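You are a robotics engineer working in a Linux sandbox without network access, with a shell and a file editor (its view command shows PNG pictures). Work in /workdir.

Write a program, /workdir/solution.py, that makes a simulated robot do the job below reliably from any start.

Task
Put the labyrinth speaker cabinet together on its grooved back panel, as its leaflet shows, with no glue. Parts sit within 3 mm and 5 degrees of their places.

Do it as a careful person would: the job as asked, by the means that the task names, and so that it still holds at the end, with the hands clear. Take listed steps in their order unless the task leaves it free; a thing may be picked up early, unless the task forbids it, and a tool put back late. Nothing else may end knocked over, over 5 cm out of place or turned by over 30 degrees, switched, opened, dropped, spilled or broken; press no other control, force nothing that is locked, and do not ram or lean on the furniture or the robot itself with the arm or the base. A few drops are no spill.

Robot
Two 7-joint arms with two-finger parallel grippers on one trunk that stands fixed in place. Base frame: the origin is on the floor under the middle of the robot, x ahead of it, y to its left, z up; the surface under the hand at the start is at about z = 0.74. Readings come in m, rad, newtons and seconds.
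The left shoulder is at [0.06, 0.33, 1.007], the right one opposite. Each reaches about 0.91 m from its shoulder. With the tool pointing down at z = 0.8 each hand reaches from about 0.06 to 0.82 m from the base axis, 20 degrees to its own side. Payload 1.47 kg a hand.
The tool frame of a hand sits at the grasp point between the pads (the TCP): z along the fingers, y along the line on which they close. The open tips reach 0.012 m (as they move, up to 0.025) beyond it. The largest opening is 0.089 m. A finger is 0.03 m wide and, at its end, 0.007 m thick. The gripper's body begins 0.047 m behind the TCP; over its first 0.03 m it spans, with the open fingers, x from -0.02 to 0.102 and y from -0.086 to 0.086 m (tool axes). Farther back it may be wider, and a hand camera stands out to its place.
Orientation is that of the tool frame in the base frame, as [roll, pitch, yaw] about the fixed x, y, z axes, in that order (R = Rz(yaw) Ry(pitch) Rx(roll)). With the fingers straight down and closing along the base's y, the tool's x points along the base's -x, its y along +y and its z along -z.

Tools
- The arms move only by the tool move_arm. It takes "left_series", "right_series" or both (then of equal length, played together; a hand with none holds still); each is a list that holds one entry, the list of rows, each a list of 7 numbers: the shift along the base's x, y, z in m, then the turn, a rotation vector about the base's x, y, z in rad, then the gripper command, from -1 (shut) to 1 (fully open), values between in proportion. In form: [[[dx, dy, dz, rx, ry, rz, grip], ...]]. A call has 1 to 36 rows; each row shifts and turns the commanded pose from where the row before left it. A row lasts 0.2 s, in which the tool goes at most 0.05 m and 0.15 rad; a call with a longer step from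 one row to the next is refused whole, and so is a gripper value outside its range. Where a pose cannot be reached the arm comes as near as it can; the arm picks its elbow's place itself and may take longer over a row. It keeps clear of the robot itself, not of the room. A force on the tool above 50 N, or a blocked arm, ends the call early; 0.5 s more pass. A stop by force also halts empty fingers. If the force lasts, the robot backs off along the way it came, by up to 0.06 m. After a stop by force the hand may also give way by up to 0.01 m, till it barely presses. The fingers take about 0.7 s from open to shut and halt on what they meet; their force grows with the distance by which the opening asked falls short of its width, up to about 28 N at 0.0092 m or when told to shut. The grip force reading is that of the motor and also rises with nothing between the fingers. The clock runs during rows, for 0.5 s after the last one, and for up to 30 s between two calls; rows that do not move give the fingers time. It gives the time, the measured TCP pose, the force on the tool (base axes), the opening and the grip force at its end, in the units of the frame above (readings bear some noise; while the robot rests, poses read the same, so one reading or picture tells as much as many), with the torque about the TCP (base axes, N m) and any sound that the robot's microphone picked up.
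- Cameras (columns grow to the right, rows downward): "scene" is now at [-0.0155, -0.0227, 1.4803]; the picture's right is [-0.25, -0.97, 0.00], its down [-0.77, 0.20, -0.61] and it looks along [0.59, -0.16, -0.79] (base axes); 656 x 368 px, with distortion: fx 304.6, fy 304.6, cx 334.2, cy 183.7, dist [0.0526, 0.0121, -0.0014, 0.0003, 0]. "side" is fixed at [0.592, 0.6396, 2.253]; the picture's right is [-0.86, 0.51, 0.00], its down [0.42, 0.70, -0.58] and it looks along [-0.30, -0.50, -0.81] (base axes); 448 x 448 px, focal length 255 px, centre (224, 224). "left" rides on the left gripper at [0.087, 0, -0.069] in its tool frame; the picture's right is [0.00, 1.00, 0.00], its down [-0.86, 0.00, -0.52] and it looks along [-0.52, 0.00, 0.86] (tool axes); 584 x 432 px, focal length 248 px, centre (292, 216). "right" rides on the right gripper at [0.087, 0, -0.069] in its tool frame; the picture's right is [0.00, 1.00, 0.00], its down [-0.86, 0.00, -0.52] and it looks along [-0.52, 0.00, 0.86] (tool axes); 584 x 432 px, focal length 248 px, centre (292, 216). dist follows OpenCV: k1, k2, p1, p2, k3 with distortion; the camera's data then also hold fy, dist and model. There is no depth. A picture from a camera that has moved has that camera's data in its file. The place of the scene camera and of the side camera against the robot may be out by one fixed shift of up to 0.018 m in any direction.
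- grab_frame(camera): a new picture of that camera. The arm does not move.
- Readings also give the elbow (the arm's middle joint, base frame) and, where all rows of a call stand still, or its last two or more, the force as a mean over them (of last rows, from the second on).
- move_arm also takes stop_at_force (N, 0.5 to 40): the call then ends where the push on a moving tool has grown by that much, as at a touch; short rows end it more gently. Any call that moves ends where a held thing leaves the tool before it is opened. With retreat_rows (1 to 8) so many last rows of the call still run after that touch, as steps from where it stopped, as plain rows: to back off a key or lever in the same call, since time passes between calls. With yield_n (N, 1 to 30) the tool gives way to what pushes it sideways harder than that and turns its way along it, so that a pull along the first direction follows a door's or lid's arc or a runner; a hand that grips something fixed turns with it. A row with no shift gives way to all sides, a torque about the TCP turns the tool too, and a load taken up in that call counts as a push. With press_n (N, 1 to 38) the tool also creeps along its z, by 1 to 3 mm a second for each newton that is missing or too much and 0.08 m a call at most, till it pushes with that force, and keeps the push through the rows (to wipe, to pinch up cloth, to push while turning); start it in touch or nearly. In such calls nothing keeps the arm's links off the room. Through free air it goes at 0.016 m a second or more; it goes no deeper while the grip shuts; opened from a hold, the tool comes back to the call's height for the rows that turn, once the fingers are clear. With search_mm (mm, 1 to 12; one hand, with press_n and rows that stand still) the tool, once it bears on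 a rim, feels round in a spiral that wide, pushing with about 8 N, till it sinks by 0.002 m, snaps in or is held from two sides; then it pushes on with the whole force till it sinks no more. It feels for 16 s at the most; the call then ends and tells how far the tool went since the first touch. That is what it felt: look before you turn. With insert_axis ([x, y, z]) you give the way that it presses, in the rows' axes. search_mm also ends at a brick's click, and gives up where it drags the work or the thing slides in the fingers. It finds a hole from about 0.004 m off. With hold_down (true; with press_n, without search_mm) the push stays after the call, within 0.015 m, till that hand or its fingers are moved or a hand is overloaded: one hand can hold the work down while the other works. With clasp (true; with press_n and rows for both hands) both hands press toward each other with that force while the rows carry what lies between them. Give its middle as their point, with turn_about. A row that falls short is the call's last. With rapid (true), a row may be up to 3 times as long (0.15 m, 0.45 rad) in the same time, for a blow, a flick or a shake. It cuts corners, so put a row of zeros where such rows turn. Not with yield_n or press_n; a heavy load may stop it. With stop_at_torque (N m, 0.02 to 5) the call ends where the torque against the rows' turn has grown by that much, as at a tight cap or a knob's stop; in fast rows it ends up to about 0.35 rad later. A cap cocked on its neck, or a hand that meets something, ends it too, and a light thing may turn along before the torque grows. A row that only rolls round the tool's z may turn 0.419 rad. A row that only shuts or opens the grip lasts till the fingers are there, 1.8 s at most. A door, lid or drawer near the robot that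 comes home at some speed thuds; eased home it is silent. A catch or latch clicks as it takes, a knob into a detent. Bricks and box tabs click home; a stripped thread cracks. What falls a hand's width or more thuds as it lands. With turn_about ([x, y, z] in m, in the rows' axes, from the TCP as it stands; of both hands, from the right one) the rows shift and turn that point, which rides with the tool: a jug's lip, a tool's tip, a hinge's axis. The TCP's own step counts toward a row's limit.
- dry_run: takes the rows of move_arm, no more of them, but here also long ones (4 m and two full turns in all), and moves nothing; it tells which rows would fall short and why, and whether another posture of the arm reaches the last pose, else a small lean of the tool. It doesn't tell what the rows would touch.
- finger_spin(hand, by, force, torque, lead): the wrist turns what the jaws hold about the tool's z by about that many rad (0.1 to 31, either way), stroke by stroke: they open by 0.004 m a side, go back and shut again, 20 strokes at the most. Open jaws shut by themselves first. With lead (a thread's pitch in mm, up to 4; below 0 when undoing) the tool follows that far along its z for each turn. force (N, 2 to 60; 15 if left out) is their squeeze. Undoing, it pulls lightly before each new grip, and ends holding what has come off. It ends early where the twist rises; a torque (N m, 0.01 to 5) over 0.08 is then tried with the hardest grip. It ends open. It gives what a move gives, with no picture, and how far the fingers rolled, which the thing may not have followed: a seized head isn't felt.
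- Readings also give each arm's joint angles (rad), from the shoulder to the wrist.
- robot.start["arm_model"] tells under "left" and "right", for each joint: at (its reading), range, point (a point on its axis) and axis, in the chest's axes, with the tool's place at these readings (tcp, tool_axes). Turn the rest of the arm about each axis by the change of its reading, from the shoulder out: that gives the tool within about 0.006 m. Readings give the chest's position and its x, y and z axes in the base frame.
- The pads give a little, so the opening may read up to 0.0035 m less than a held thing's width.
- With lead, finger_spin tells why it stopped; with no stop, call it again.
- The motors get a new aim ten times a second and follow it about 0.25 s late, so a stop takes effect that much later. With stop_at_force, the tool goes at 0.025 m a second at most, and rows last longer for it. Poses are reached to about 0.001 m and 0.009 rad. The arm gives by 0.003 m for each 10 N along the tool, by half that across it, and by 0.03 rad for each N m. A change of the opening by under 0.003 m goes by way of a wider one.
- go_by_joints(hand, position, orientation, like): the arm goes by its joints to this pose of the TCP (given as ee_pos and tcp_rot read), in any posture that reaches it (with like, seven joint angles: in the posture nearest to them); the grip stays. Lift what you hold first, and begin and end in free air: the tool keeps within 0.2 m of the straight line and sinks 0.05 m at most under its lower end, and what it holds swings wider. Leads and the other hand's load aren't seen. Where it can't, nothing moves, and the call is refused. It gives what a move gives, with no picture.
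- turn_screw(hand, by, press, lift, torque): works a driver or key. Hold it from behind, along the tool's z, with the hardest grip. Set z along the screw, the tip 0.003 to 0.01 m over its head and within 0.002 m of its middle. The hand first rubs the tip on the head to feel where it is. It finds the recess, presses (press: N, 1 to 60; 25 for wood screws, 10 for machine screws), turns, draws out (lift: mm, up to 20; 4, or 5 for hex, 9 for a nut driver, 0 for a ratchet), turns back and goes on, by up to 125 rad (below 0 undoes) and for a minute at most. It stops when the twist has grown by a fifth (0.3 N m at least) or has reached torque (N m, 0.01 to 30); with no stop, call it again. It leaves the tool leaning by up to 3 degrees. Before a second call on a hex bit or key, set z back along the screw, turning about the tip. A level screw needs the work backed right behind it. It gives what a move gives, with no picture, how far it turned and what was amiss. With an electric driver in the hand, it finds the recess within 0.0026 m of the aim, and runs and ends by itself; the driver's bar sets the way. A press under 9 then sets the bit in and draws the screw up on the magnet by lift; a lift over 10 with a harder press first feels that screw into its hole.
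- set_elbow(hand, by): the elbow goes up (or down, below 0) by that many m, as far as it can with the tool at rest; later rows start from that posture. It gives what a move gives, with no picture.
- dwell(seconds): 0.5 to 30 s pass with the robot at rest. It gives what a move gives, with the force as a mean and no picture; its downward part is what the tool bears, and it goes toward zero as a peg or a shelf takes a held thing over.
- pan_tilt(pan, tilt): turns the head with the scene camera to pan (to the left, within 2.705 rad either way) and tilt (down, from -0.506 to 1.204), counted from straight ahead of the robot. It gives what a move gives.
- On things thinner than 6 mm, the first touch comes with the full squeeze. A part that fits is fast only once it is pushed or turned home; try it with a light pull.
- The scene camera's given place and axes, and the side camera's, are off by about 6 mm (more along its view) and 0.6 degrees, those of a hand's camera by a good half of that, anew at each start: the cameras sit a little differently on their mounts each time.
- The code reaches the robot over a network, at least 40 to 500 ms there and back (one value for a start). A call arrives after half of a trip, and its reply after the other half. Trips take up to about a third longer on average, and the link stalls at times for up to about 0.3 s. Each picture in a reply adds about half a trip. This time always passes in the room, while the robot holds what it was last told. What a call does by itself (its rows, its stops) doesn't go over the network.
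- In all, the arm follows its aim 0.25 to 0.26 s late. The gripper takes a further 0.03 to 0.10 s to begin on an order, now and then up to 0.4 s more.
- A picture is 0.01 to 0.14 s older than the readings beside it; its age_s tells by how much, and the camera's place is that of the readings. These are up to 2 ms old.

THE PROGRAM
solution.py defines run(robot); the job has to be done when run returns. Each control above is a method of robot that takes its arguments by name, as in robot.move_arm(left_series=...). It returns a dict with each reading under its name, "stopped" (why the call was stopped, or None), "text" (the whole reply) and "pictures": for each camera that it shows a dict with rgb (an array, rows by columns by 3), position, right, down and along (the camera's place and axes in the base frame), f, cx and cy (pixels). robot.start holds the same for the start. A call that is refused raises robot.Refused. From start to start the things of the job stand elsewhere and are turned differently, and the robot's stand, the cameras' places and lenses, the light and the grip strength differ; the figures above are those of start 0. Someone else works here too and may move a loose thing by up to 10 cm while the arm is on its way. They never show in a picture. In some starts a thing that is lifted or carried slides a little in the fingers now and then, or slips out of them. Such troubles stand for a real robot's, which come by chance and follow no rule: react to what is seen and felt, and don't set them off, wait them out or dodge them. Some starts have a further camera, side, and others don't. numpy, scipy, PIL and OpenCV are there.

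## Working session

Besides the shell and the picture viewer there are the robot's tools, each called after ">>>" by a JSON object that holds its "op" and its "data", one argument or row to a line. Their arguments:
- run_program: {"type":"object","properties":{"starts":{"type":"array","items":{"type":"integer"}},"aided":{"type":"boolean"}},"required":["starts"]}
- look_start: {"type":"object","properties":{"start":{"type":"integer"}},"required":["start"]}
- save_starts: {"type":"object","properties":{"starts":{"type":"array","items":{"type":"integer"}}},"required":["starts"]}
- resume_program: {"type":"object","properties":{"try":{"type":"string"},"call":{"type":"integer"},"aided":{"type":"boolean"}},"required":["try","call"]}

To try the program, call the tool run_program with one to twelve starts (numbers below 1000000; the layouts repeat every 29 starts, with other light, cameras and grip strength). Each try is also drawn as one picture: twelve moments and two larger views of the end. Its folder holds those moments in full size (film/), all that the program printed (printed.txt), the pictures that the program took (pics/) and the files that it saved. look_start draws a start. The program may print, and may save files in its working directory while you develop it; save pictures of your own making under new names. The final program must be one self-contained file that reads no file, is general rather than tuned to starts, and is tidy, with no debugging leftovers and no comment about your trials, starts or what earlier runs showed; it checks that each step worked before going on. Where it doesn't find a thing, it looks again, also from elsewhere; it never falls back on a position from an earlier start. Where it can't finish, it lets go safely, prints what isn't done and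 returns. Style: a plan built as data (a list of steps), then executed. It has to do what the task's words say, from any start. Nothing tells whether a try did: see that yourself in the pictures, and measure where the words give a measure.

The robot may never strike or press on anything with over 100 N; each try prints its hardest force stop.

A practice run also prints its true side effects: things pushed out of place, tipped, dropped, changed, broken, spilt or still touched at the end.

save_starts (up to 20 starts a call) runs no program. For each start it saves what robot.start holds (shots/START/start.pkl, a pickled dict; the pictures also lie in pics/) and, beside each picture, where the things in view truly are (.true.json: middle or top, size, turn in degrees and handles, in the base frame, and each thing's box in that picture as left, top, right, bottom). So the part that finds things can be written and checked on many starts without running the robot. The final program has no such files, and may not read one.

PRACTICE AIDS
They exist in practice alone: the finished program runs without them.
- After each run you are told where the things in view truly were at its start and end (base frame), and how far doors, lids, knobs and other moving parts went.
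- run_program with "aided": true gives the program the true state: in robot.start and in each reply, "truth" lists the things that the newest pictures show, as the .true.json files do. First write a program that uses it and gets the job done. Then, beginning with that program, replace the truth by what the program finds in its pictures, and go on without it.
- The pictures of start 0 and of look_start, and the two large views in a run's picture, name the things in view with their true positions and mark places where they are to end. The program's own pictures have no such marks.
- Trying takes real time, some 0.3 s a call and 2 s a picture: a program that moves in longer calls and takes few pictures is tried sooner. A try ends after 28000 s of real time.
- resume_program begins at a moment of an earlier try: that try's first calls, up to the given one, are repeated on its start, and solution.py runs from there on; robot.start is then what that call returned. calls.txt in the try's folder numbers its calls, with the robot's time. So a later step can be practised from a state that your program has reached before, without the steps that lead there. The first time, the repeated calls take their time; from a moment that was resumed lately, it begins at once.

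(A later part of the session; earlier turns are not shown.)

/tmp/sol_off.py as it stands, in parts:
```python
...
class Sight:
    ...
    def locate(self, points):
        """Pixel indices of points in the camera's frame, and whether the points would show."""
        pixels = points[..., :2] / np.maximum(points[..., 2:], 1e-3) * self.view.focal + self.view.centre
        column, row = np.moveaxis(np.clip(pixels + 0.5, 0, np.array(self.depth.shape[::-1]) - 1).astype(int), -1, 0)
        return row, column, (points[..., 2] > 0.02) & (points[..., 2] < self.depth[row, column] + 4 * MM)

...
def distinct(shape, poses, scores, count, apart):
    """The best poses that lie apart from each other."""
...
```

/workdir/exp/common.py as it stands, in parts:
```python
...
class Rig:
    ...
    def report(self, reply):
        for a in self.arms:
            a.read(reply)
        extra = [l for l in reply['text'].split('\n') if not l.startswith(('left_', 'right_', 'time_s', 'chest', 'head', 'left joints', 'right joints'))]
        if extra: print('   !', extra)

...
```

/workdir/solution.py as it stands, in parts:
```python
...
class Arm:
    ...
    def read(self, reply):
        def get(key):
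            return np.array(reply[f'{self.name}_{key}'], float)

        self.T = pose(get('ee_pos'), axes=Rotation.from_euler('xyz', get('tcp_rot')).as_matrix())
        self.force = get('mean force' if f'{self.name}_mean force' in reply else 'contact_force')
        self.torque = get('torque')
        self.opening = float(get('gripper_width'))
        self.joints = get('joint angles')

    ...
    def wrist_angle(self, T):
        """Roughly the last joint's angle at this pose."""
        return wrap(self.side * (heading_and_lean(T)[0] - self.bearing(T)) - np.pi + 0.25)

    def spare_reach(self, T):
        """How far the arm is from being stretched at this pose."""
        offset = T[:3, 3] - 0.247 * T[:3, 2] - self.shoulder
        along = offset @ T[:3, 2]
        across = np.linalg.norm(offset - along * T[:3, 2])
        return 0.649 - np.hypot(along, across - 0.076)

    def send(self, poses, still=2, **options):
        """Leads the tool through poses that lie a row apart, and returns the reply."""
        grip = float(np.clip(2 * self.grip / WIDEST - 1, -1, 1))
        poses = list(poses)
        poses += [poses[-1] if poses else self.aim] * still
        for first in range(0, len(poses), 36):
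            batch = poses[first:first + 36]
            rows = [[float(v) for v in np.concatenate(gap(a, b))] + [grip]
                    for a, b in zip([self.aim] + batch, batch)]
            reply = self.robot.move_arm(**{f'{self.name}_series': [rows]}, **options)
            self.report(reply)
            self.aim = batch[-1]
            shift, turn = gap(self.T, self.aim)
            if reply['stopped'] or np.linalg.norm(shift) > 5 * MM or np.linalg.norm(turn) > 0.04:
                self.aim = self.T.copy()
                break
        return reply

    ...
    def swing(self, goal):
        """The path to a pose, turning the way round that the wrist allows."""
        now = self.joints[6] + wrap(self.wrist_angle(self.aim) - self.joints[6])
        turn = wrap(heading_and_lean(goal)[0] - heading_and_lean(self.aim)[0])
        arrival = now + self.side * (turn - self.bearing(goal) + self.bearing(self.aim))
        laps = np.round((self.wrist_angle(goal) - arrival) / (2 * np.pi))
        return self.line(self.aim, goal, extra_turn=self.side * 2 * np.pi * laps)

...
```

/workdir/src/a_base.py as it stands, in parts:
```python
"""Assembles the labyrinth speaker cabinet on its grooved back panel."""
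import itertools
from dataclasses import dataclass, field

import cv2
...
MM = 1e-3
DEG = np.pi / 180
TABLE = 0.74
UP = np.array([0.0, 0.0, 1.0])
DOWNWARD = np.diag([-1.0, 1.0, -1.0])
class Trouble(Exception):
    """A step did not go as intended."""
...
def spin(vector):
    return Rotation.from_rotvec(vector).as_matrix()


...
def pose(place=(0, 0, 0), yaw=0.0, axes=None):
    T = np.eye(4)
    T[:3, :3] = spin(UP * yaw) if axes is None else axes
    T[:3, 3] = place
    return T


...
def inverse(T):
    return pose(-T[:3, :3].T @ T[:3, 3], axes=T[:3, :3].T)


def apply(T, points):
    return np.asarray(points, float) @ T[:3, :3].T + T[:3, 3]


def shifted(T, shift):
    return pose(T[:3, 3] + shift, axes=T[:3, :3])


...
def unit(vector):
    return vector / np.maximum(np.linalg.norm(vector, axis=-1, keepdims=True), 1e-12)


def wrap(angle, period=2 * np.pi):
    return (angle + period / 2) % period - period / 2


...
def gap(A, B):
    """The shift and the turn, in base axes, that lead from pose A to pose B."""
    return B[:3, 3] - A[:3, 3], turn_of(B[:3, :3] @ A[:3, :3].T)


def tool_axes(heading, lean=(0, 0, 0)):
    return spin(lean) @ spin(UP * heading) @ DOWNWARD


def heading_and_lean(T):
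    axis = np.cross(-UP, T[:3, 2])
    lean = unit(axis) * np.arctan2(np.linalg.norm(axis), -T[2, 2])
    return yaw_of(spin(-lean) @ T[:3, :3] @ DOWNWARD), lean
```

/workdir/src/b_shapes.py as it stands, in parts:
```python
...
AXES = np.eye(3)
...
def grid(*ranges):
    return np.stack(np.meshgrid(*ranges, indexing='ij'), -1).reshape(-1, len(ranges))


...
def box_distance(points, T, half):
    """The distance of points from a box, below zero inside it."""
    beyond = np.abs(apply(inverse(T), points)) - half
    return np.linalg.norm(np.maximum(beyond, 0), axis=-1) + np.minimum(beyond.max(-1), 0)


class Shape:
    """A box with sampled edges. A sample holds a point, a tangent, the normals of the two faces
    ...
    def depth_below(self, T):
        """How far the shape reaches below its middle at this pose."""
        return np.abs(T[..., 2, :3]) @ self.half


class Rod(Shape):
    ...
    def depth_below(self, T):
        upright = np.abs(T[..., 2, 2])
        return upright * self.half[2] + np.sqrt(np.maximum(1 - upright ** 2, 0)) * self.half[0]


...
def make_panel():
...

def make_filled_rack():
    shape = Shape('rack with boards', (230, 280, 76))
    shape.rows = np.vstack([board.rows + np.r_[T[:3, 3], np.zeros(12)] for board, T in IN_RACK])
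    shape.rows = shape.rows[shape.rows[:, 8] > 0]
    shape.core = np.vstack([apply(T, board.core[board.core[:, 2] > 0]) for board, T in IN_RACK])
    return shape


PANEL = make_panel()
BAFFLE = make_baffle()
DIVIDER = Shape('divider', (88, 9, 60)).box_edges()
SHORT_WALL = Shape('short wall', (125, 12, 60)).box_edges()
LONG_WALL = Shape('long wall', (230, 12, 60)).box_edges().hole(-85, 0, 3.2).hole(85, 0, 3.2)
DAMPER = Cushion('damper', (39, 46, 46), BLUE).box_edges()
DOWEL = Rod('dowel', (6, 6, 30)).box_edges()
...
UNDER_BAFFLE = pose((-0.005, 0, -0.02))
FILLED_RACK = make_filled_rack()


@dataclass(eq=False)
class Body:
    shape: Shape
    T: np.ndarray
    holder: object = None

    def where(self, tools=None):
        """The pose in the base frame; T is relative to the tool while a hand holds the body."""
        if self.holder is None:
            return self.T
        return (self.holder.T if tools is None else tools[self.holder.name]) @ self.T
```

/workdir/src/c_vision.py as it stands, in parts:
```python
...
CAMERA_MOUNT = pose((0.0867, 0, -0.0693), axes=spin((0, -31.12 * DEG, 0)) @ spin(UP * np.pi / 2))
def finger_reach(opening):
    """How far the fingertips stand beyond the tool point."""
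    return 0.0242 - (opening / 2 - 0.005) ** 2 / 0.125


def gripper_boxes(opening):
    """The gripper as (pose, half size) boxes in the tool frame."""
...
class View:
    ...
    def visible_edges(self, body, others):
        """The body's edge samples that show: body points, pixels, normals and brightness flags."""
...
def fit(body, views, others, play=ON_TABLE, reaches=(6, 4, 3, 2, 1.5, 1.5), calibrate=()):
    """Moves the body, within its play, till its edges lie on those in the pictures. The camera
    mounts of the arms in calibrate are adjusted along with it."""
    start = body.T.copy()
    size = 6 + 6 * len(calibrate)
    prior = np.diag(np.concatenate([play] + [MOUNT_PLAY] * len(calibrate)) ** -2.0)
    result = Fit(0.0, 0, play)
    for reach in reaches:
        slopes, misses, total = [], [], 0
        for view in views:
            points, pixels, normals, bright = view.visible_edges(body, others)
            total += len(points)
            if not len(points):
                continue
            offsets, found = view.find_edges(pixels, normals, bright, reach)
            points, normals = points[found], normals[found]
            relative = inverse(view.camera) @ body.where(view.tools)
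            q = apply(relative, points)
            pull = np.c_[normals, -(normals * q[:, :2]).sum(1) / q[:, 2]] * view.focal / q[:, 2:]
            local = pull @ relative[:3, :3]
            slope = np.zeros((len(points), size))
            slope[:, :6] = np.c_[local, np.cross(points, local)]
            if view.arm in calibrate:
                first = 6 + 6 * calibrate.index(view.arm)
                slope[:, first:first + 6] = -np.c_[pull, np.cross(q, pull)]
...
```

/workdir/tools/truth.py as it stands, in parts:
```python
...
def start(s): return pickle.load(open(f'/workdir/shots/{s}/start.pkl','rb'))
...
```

View /workdir/view/m0.png

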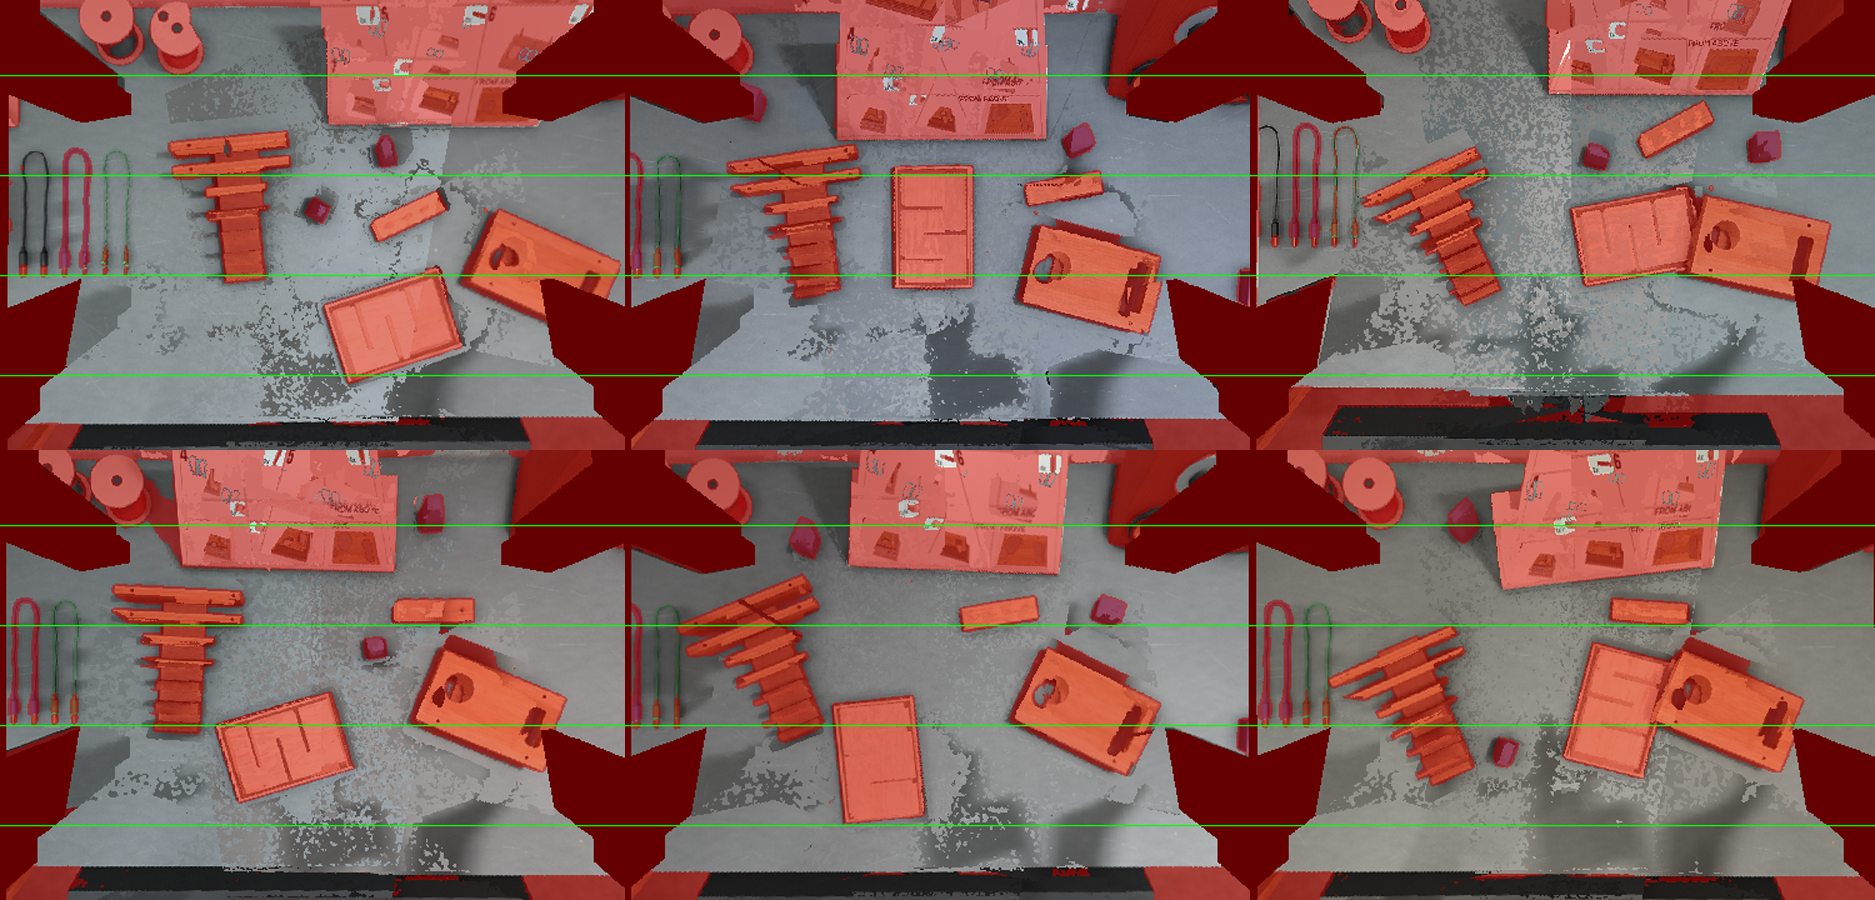

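```bash
cd /workdir && python3 - <<'EOF'
s=open('src/a_base.py').read()
a=s.index('def heading_and_lean')
s=s[:a]+'''def heading_of(T):
    """The turn about the vertical of one tool pose or many."""
    axes = T[..., :3, :3] @ DOWNWARD
    return np.arctan2(axes[..., 1, 0] - axes[..., 0, 1], axes[..., 0, 0] + axes[..., 1, 1])


def lean_of(T):
    axis = np.cross(-UP, T[:3, 2])
    return unit(axis) * np.arctan2(np.linalg.norm(axis), -T[2, 2])


def turned_about(point, turn):
    return pose(point) @ pose(axes=spin(turn)) @ pose(-np.asarray(point))
'''
s=s.replace('''def apply(T, points):
    return np.asarray(points, float) @ T[:3, :3].T + T[:3, 3]''','''def apply(T, points):
    """Moves points by one pose or by each of many."""
    return np.asarray(points, float) @ T[..., :3, :3].swapaxes(-1, -2) + (T[:3, 3] if T.ndim == 2 else T[..., None, :3, 3])''')
s=s.replace("import itertools\nfrom dataclasses import dataclass, field\n","from dataclasses import dataclass, replace\nfrom functools import lru_cache\n")
open('src/a_base.py','w').write(s)

s=open('src/b_shapes.py').read()
a=s.index('@dataclass(eq=False)\nclass Body')
s=s[:a]+'''@dataclass(eq=False)
class Body:
    """A thing at the pose T, which is relative to its carrier: a hand, another body or nothing."""
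    shape: Shape
    T: np.ndarray
    carrier: object = None

    def where(self, tools=None):
        return self.T if self.carrier is None else self.carrier.where(tools) @ self.T

    def pass_to(self, carrier):
        T = self.where()
        self.carrier, self.T = carrier, T if carrier is None else inverse(carrier.where()) @ T
'''
a=s.index('def make_filled_rack'); b=s.index('PANEL = make_panel()')
s=s[:a]+'''def composite(base, riders):
    """One shape for a base with things on it, made of the upward edges of them all."""
    shape = Shape(base.name, 2 * base.half / MM)
    pieces = [(base, np.eye(4))] + riders
    shape.core = np.vstack([apply(T, piece.core) for piece, T in pieces])
    for piece, T in pieces:
        directions = piece.rows[:, 3:12].reshape(-1, 3) @ T[:3, :3].T
        rows = np.hstack([apply(T, piece.rows[:, :3]), directions.reshape(-1, 9), piece.rows[:, 12:]])
        above = [box_distance(raised_points, S, other.half) for other, S in riders if S is not T
                 for raised_points in [rows[:, :3] + UP * 5 * MM]]
        keep = (np.maximum(rows[:, 8], rows[:, 11]) > 0.7) & (np.min(above + [rows[:, 0] * 0 + 1], axis=0) > 2 * MM)
        shape.rows = np.vstack([shape.rows, rows[keep]])
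    return shape


'''+s[b:]
s=s.replace("FILLED_RACK = make_filled_rack()\n","")
open('src/b_shapes.py','w').write(s)

s=open('src/c_vision.py').read()
s=s.replace('''        for view in views:
            points, pixels, normals, bright = view.visible_edges(body, others)
''','''        for view, piece in [(v, p) for v in views for p in pieces]:
            points, pixels, normals, bright = view.visible_edges(piece, others)
''').replace('''            points, normals = points[found], normals[found]
''','''            points, normals = points[found] if piece is body else apply(piece.T, points[found]), normals[found]
''').replace('''    start = body.T.copy()
''','''    start = body.T.copy()
    pieces = [body] + [other for other in others if other.carrier is body]
''')
open('src/c_vision.py','w').write(s)
EOF
cat > src/e_arm.py <<'EOF'


# ---------------------------------------------------------------- arms

WIDEST = 0.089


class Arm:
    """One arm. T is the measured pose of its tool and aim the pose that it was last sent to."""

    def __init__(self, robot, name, report):
        self.robot, self.name, self.report = robot, name, report
        self.side = 1 if name == 'left' else -1
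        self.shoulder = np.array([0.06, 0.33 * self.side, 1.007])
        self.parking = pose((0.42, 0.58 * self.side, 1.06), axes=tool_axes(150 * DEG * self.side))
        self.mount = CAMERA_MOUNT.copy()
        self.cast = 0.0
        self.read(robot.start)
        self.aim = self.T.copy()
        self.grip = WIDEST

    def read(self, reply):
        def get(key):
            return np.array(reply[f'{self.name}_{key}'], float)

        self.T = pose(get('ee_pos'), axes=Rotation.from_euler('xyz', get('tcp_rot')).as_matrix())
        self.force = get('mean force' if f'{self.name}_mean force' in reply else 'contact_force')
        self.torque = get('torque')
        self.opening = float(get('gripper_width'))
        self.joints = get('joint angles')

    def where(self, tools=None):
        return self.T if tools is None else tools[self.name]

    def wrist_offset(self, T):
        return T[..., :3, 3] - 0.247 * T[..., :3, 2] - self.shoulder

    def bearing(self, T):
        offset = self.wrist_offset(T)
        return np.arctan2(offset[..., 1], offset[..., 0])

    def wrist_angle(self, T):
        """Roughly the last joint's angle at this pose."""
        return wrap(self.side * (heading_of(T) - self.bearing(T)) - np.pi + 0.25)

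    def spare_reach(self, T):
        """How far the arm is from being stretched at this pose."""
        offset = self.wrist_offset(T)
        along = (offset * T[..., :3, 2]).sum(-1)
        across = np.sqrt(np.maximum((offset ** 2).sum(-1) - along ** 2, 0))
        return 0.649 - np.hypot(along, across - 0.076)

    def strain(self, T):
        """How awkward these tool poses are for the arm; infinite where it cannot take them."""
        spare, wrist = self.spare_reach(T), np.abs(self.wrist_angle(T))
        lean = np.arccos(np.clip(-T[..., 2, 2], -1, 1))
        cost = 40 * np.maximum(0.06 - spare, 0) + 3 * np.maximum(wrist - 2.2, 0) + 2 * lean ** 2
        near = np.hypot(*np.moveaxis(self.wrist_offset(T), -1, 0)[:2]) < 0.2
        return np.where((spare < 0.006) | (wrist > 2.8) | (lean > 66 * DEG) | near, np.inf, cost)

    def within_reach(self, T, spare=0.005):
        inward = -unit(self.wrist_offset(T) * (1, 1, 0))
        for _ in range(150):
            if self.spare_reach(T) >= spare:
                break
            T = shifted(T, inward * 2 * MM)
        return T

    def rows(self, poses):
        grip = float(np.clip(2 * self.grip / WIDEST - 1, -1, 1))
        rows = [[float(v) for v in np.concatenate(gap(a, b))] + [grip] for a, b in zip([self.aim] + poses, poses)]
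        return {f'{self.name}_series': [rows]}

    def can_follow(self, poses):
        poses = poses[::-1][::len(poses) // 36 + 1][::-1]
        return 'fall short' not in self.robot.dry_run(**self.rows(poses))['text']

    def send(self, poses, still=2, **options):
        """Leads the tool through the poses, a row each. Returns why it stopped, or None."""
        path = [self.aim]
        for T in poses:
            shift, turn = gap(path[-1], T)
            count = int(max(np.linalg.norm(shift) / 0.049, np.linalg.norm(turn) / 0.149)) + 1
            path += [pose(T[:3, 3] - shift * s, axes=spin(-turn * s) @ T[:3, :3]) for s in np.arange(count)[::-1] / count]
        path = path[1:] + path[-1:] * still
        for first in range(0, len(path), 36):
            batch = path[first:first + 36]
            reply = self.robot.move_arm(**self.rows(batch), **options)
            self.aim = batch[-1]
            self.report(reply)
            shift, turn = gap(self.T, self.aim)
            astray = np.linalg.norm(shift) > 8 * MM or np.linalg.norm(turn) > 0.05
            if reply['stopped'] or astray or 'press_n' in options:
                self.aim = self.T.copy()
                return reply['stopped'] or ('fell short' if astray and 'press_n' not in options else None)
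        return None

    def line(self, start, goal, speed=0.04, laps=0):
        heading, lean = heading_of(start), lean_of(start)
        turn, bend = wrap(heading_of(goal) - heading) + 2 * np.pi * laps, lean_of(goal) - lean
        shift = goal[:3, 3] - start[:3, 3]
        steps = max(np.linalg.norm(shift) / speed, (abs(turn) + np.linalg.norm(bend)) / min(0.14, 6 * speed))
        count = int(np.ceil(steps - 1e-3))
        return [pose(start[:3, 3] + shift * s, axes=tool_axes(heading + turn * s, lean + bend * s))
                for s in np.arange(1, count + 1) / max(count, 1)]

    def swing(self, start, goal):
        """The path to a pose, turning the way round that the wrist allows."""
        now = self.joints[6] + wrap(self.wrist_angle(start) - self.joints[6])
        turn = wrap(heading_of(goal) - heading_of(start)) - self.bearing(goal) + self.bearing(start)
        laps = np.round((self.wrist_angle(goal) - now - self.side * turn) / (2 * np.pi))
        return self.line(start, goal, laps=self.side * laps)

    def move(self, goal, speed=0.02, **options):
        return self.send(self.line(self.aim, goal, speed), **options)

    def feel(self, goal, force):
        """Goes slowly towards a pose, and tells whether something stopped it on the way."""
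        return self.move(goal, 0.004, still=1, stop_at_force=force) is not None

    def settle(self, goal, tolerance=0.6 * MM, lever=0.05, tries=4):
        """Corrects the tool's pose by its readings till it is within the tolerance."""
        self.move(goal, 0.008, still=1, stop_at_force=6)
        for _ in range(tries):
            shift, turn = gap(self.T, goal)
            if max(np.linalg.norm(shift), lever * np.linalg.norm(turn)) < tolerance:
                break
            self.aim = pose(goal[:3, 3] - 0.8 * shift, axes=spin(-0.8 * turn) @ goal[:3, :3])
            self.send([goal], still=1)

    def fly(self, goal):
        """Goes to a pose in free air by the joints, into a posture with the elbow up and out."""
        posture = [-self.side * float(self.bearing(goal)) - 0.45, 0.6, 0.65, 1.7, -0.35, 1.2, float(self.wrist_angle(goal))]
        angles = Rotation.from_matrix(goal[:3, :3]).as_euler('xyz')
        try:
            reply = self.robot.go_by_joints(hand=self.name, position=goal[:3, 3].tolist(),
                                            orientation=angles.tolist(), like=posture)
        except self.robot.Refused:
            return 'out of reach'
        self.report(reply)
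        self.aim = self.T.copy() if reply['stopped'] else goal
        return reply['stopped']

    def set_grip(self, opening):
        self.grip = opening
        return self.send([], still=3)
EOF
cat > src/f_plan.py <<'EOF'


# ---------------------------------------------------------------- choosing grasps

@dataclass(frozen=True, eq=False)
class Grasp:
    """The tool's pose T on a part. Only a fitting grasp serves to put the part in its place."""
    T: np.ndarray
    width: float
    opening: float
    cost: float
    fitting: bool
    square: bool


def pinches(shape, closing, approach, anchors, depth, pitches, spare, cost=0.0, fitting=False, width=None):
    """Grasps whose fingers enter at the anchors (mm) and reach so deep, pitched about the pads."""
    width = width or 2 * shape.half[closing]
    found = []
    for anchor in np.array(anchors) * MM:
        pads = anchor + np.array(approach) * depth * MM / 2
        for pitch, flip in grid(pitches, (1, -1)):
            z, y = spin(AXES[closing] * pitch * DEG) @ approach, AXES[closing] * flip
            T = pose(pads + z * (depth * MM / 2 - finger_reach(width)), axes=np.stack([np.cross(y, z), y, z], 1))
            body = gripper_points(width)[gripper_points(width)[:, 2] < -0.04]
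            if box_distance(apply(T, body), np.eye(4), shape.half).min() > 5 * MM:
                off_centre = np.linalg.norm(np.cross(anchor, approach))
                found.append(Grasp(T, width, width + spare * MM, cost + abs(pitch) / 60 + 15 * off_centre,
                                   fitting, pitch == 0))
    return found


@lru_cache(None)
def gripper_points(opening):
    """Points on the gripper and the wrist, in the tool frame."""
    clouds = []
    for T, half in gripper_boxes(opening) + [(pose((0, 0, -0.24)), np.array([0.055, 0.055, 0.07]))]:
        spacing = 8 * MM if T[2, 3] > -0.03 else 16 * MM if T[2, 3] > -0.1 else 32 * MM
        points = grid(*[np.linspace(-h, h, int(np.ceil(2 * h / spacing)) + 1) for h in half])
        clouds.append(apply(T, points[(np.abs(points) > half - 1e-6).any(1)]))
    return np.vstack(clouds)


def board_grasps(shape):
    x, y, z = shape.half / MM
    along = [s for s in (0, 12, -12, 26, -26, 45, -45) if abs(s) < x - 12]
    grasps = pinches(shape, 1, -UP, [(s, 0, z) for s in along], 25, (0, 15, -15, 30, -30), 18, fitting=True)
    grasps += pinches(shape, 1, -AXES[0], [(x, 0, 0)], 25, (0, 30, -30), 18, cost=1.5)
    grasps += pinches(shape, 2, -AXES[1], [(s, y, 0) for s in (0, 28, -28)], 2 * y - 1.5, (0,), 18, cost=1)
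    if shape is LONG_WALL:
        grasps += pinches(shape, 1, UP, [(s, 0, -z) for s in along[::2]], 25, (0, 30, -30), 18, cost=1)
    return grasps


def damper_grasps():
    pitches = (0, 15, -15, 30, -30, 45, -45, 60, -60)
    return (pinches(DAMPER, 1, -UP, [(0, 0, 23)], 30, pitches, 16, fitting=True)
            + pinches(DAMPER, 1, -AXES[0], [(19.5, 0, 0)], 28, pitches[:7], 16)
            + pinches(DAMPER, 0, -UP, [(0, 0, 23)], 30, pitches, 18))


def dowel_grasps():
    return (pinches(DOWEL, 1, -UP, [(0, 0, 15)], 12, (0, 12, -12, 24, -24), 16, fitting=True)
            + pinches(DOWEL, 1, -AXES[0], [(3, 0, 19)], 5, (0,), 14)
            + pinches(DOWEL, 1, -AXES[0], [(3, 0, 0)], 5, (0,), 14, cost=3))


def baffle_grasps():
    return [grasp for depth, cost in ((15, 0), (10.5, 1))
            for grasp in pinches(BAFFLE, 0, -UP, [(109.35, 0, 6)], depth, (0,), 13, cost, True, 21.3 * MM)]


def turns(*vectors):
    return [pose(axes=spin(np.array(v) * DEG)) for v in vectors]


@dataclass
class Handling:
    """How a kind of part may be held, the turns that leave it alike, and how it may be set down."""
    grasps: list
    symmetries: list
    stances: list


FLIPS = turns((0, 0, 0), (0, 0, 180), (180, 0, 0), (0, 180, 0))
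HANDLING = {
    DIVIDER: Handling(board_grasps(DIVIDER), FLIPS, FLIPS[:1]),
    SHORT_WALL: Handling(board_grasps(SHORT_WALL), FLIPS, FLIPS[:1]),
    LONG_WALL: Handling(board_grasps(LONG_WALL), FLIPS[:2], FLIPS[:1]),
    DAMPER: Handling(damper_grasps(), [a @ b for a in FLIPS for b in turns((0, 0, 0), (90, 0, 0))],
                     turns((0, 0, 0), (0, 90, 0))),
    DOWEL: Handling(dowel_grasps(), [a @ b for a in turns(*[(0, 0, k) for k in range(0, 360, 30)]) for b in FLIPS[::2]],
                    turns((0, 90, 0))),
    BAFFLE: Handling(baffle_grasps(), FLIPS[:1], turns((0, 0, 0), (0, 0, 180))),
}


class Clutter:
    """A map of how deep each point of the table lies within things that are not part of the kit."""
    origin, cell, size = np.array([0.3, -0.7]), 0.005, (170, 260)

    def __init__(self, sights):
        cells = grid(*map(np.arange, self.size), [0]) * self.cell + np.r_[self.origin, TABLE]
        free, seen = np.zeros((2, len(cells)), bool)
        for sight in sights:
            row, column, shows = sight.locate(apply(inverse(sight.camera), cells))
            warmth = cv2.GaussianBlur(sight.view.warmth, (0, 0), 1)[row, column] - sight.view.arm.cast
            usable = ~sight.hidden[row, column]
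            free |= usable & (warmth < 0.06)
            seen |= usable & shows & ~sight.covered[row, column]
        taken = (~free & (seen | (cells[:, 0] > 0.85))).reshape(self.size).astype(np.uint8)
        taken = cv2.morphologyEx(cv2.morphologyEx(taken, cv2.MORPH_OPEN, np.ones((5, 5))), cv2.MORPH_CLOSE, np.ones((7, 7)))
        self.depth = (cv2.distanceTransform(taken, cv2.DIST_L2, 3) - cv2.distanceTransform(1 - taken, cv2.DIST_L2, 3)) * self.cell

    def depth_at(self, points):
        index = np.clip((points[..., :2] - self.origin) / self.cell + 0.5, 0, np.array(self.size) - 1).astype(int)
        return self.depth[index[..., 0], index[..., 1]]

    def cost(self, points):
        """Reaching over clutter costs a little, and much where it is low enough to touch what leans back."""
        depth, height = self.depth_at(points), points[..., 2] - TABLE
        over = np.where(height < 0.26, depth + 0.01, 0).max(-1)
        return 25 * np.maximum(over, 0) + 400 * np.maximum((depth + 0.003 - 0.5 * height).max(-1), 0)


def clearance(points, bodies):
    """For each cloud of points, its distance from the table and the bodies, up to 3 cm."""
    nearest = np.minimum(points[..., 2].min(-1) - TABLE, 0.03)
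    for body in bodies:
        T, half = body.where(), body.shape.half
        near = (np.abs(points - T[:3, 3]) < np.abs(T[:3, :3]) @ half + 0.03).all(-1)
        distance = np.full(near.shape, np.inf)
        distance[near] = box_distance(points[near], T, half)
        nearest = np.minimum(nearest, distance.min(-1))
    return nearest


SET_DOWN_COST, HANDOVER_COST = 7.0, 12.0


class Planner:
    """Finds the cheapest way for the hands to get a part to one of its entries. An entry is a list
    of poses of the part that one hand must be able to pass through."""

    def __init__(self, bench, part, entries):
        self.bench, self.part, self.entries = bench, part, entries
        self.handling = HANDLING[part.shape]
        self.symmetries = np.array(self.handling.symmetries)
        self.obstacles = [body for body in bench.bodies if body is not part]
        self.grasps = list(self.handling.grasps)
        if isinstance(part.carrier, Arm):
            self.grasps.append(replace(bench.grasp, T=inverse(part.T), square=False))
        self.own = np.array([grasp.cost for grasp in self.grasps])
        self.direct = {arm: self.entry_costs(arm) for arm in bench.arms}
        self.value = {arm: self.direct[arm].min((1, 2)) for arm in bench.arms}
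        self.stands = self.meetings = None

    def costs(self, arm, poses, spare=None):
        """The costs of holding the part at the poses, by grasp, pose and symmetry."""
        table = []
        for grasp in self.grasps:
            tools = np.array(poses)[:, None] @ self.symmetries @ grasp.T
            cost = arm.strain(tools)
            cloud = gripper_points(grasp.opening if spare is None else grasp.width + spare)
            cloud = np.vstack([cloud, cloud[cloud[:, 2] > cloud[:, 2].max() - MM] * (1, 0.9, 0) + UP * finger_reach(grasp.width)])
            points = apply(tools[np.isfinite(cost)], cloud)
            room = clearance(points, self.obstacles)
            cost[np.isfinite(cost)] += (np.where(room < 0.7 * MM, np.inf, 2 * np.maximum(1 - room / (7 * MM), 0) ** 2)
                                        + self.bench.clutter.cost(points))
            table.append(cost)
        return np.array(table)

    def entry_costs(self, arm):
        costs = np.stack([self.costs(arm, entry, 8 * MM).mean(1) for entry in self.entries], 1)
        costs[[not grasp.fitting for grasp in self.grasps]] = np.inf
        return costs

    def free_stands(self):
        """Poses at which the part could stand on a free piece of the table between the hands."""
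        shape, found = self.part.shape, []
        places = grid(np.arange(0.33, 0.7, 0.03), np.arange(-0.3, 0.31, 0.03), [TABLE])
        surface = grid(*[np.linspace(-h, h, int(h / 0.005) + 2) for h in shape.half])
        for stance in self.handling.stances:
            for yaw in np.arange(6) * 30 * DEG:
                poses = np.array([pose(p + UP * shape.depth_below(stance), yaw) @ stance for p in places])
                points = apply(poses, surface)
                room = np.min([box_distance(points, b.where(), b.shape.half).min(1) for b in self.obstacles]
                              + [-self.bench.clutter.depth_at(points).max(1), points[..., 0].min(1) - 0.27], axis=0)
                merit = 3 * np.minimum(room, 0.07) - np.linalg.norm(places[:, :2] - (0.46, 0), axis=1) * 0.5
                found += list(distinct(shape, poses[room > 0.02], merit[room > 0.02], 3, 0.1)[0])
        return found

    def find_meetings(self, place):
        """For each hand and grasp, the ways to offer the part: (cost, other grasp, symmetry, pose)."""
        meetings = {arm: [[] for _ in self.grasps] for arm in self.bench.arms}
        for i, given in enumerate(self.grasps):
            boxes = gripper_boxes(given.opening)
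            for j, taken in enumerate(self.grasps):
                tools = self.symmetries @ taken.T
                chosen = np.flatnonzero(taken.square & (np.abs(tools[:, :3, 2] @ given.T[:3, 2] + 0.1) < 0.45))
                points = apply(inverse(given.T) @ tools[chosen], gripper_points(taken.opening))
                rooms = np.min([box_distance(points, T, half).min(-1) for T, half in boxes], axis=0)
                for k, room in zip(chosen[rooms > 3 * MM], rooms[rooms > 3 * MM]):
                    for giver, taker in (self.bench.arms, self.bench.arms[::-1]):
                        poses = offers(given.T, tools[k], giver, place)
                        cost = giver.strain(poses @ given.T) + taker.strain(poses @ tools[k]) + max(2 - room / 0.006, 0)
                        meetings[giver][i].append((cost.min(), j, k, poses[cost.argmin()]))
        return meetings

    def allow_regrasps(self, handovers):
        """Lowers the value of each grasp by what setting the part down or handing it over can gain."""
        arms = self.bench.arms
        if self.stands is None:
            self.stands = self.free_stands()
            self.standing = {arm: self.costs(arm, self.stands) for arm in arms}
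        if handovers and self.meetings is None:
            self.meetings = self.find_meetings(np.r_[self.stands[0][:2, 3], 0.92])
        for _ in range(3):
            self.onward = SET_DOWN_COST + np.min([(self.standing[arm].min(2) + (self.own + self.value[arm])[:, None])
                                                  [:len(self.handling.grasps)].min(0) for arm in arms], axis=0)
            for arm in arms:
                self.value[arm] = np.minimum(self.value[arm], (self.standing[arm].min(2) + self.onward).min(1))
                for i in range(len(self.grasps)) if self.meetings else ():
                    self.value[arm][i] = min(self.value[arm][i], self.best_meeting(arm, i)[0])

    def best_meeting(self, arm, i):
        value = self.value[self.bench.other(arm)]
        options = [(cost + HANDOVER_COST + self.own[j] + value[j], j, k, T) for cost, j, k, T in self.meetings[arm][i]]
        return min(options, key=lambda option: option[0], default=(np.inf,))

    def widen_until(self, total):
        for limit, handovers in ((SET_DOWN_COST + 3, False), (SET_DOWN_COST + HANDOVER_COST + 3, True)):
            if total() > limit:
                self.allow_regrasps(handovers)
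        if not np.isfinite(total()):
            raise Trouble(f'found no way to hold the {self.part.shape.name}')

    def choose_pick(self):
        """The hand, the grasp and the symmetry with which to pick the part up."""
        arms = self.bench.arms
        costs = np.array([self.costs(arm, [self.part.where()])[:, 0] for arm in arms])
        for a, arm in enumerate(arms):
            tools = self.part.where() @ self.symmetries @ np.array([grasp.T for grasp in self.grasps])[:, None]
            costs[a] += self.bench.bad_luck(arm, tools)

        def totals():
            return costs + np.array([self.own + self.value[arm] for arm in arms])[..., None]

        self.widen_until(lambda: totals().min())
        a, i, k = np.unravel_index(totals().argmin(), costs.shape)
        return arms[a], self.grasps[i], self.symmetries[k]

    def choose_move(self):
        """What the hand that holds the part does next, as the name of a move and its arguments."""
        arm = self.part.carrier
        direct = self.direct[arm][-1]
        self.widen_until(lambda: self.value[arm][-1] - 4)
        if direct.min() <= self.value[arm][-1]:
            entry, k = np.unravel_index(direct.argmin(), direct.shape)
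            return 'enter', self.symmetries[k], entry
        costs = self.standing[arm][-1] + self.onward[:, None]
        if self.meetings is None or costs.min() <= self.best_meeting(arm, -1)[0]:
            stand, k = np.unravel_index(costs.argmin(), costs.shape)
            return 'set down', self.symmetries[k], self.stands[stand]
        _, j, k, T = self.best_meeting(arm, -1)
        return 'hand over', self.symmetries[k], (self.grasps[j], T @ self.symmetries[k])


def offers(given, taken, giver, place):
    """Poses of a part at which two hands with these grasps lean alike, each from its own side."""
    down, across = unit(given[:3, 2] + taken[:3, 2]), unit(given[:3, 2] - taken[:3, 2])
    own = np.stack([across, down, np.cross(across, down)], 1)
    poses = []
    for yaw in (0, 0.5, -0.5):
        pointing = spin(UP * yaw) @ (0, -giver.side, 0)
        axes = np.stack([pointing, -UP, np.cross(pointing, -UP)], 1) @ own.T
        poses.append(pose(place - axes @ (given[:3, 3] + taken[:3, 3]) / 2, axes=axes))
    return np.array(poses)
EOF
```

```text
(no output)
```

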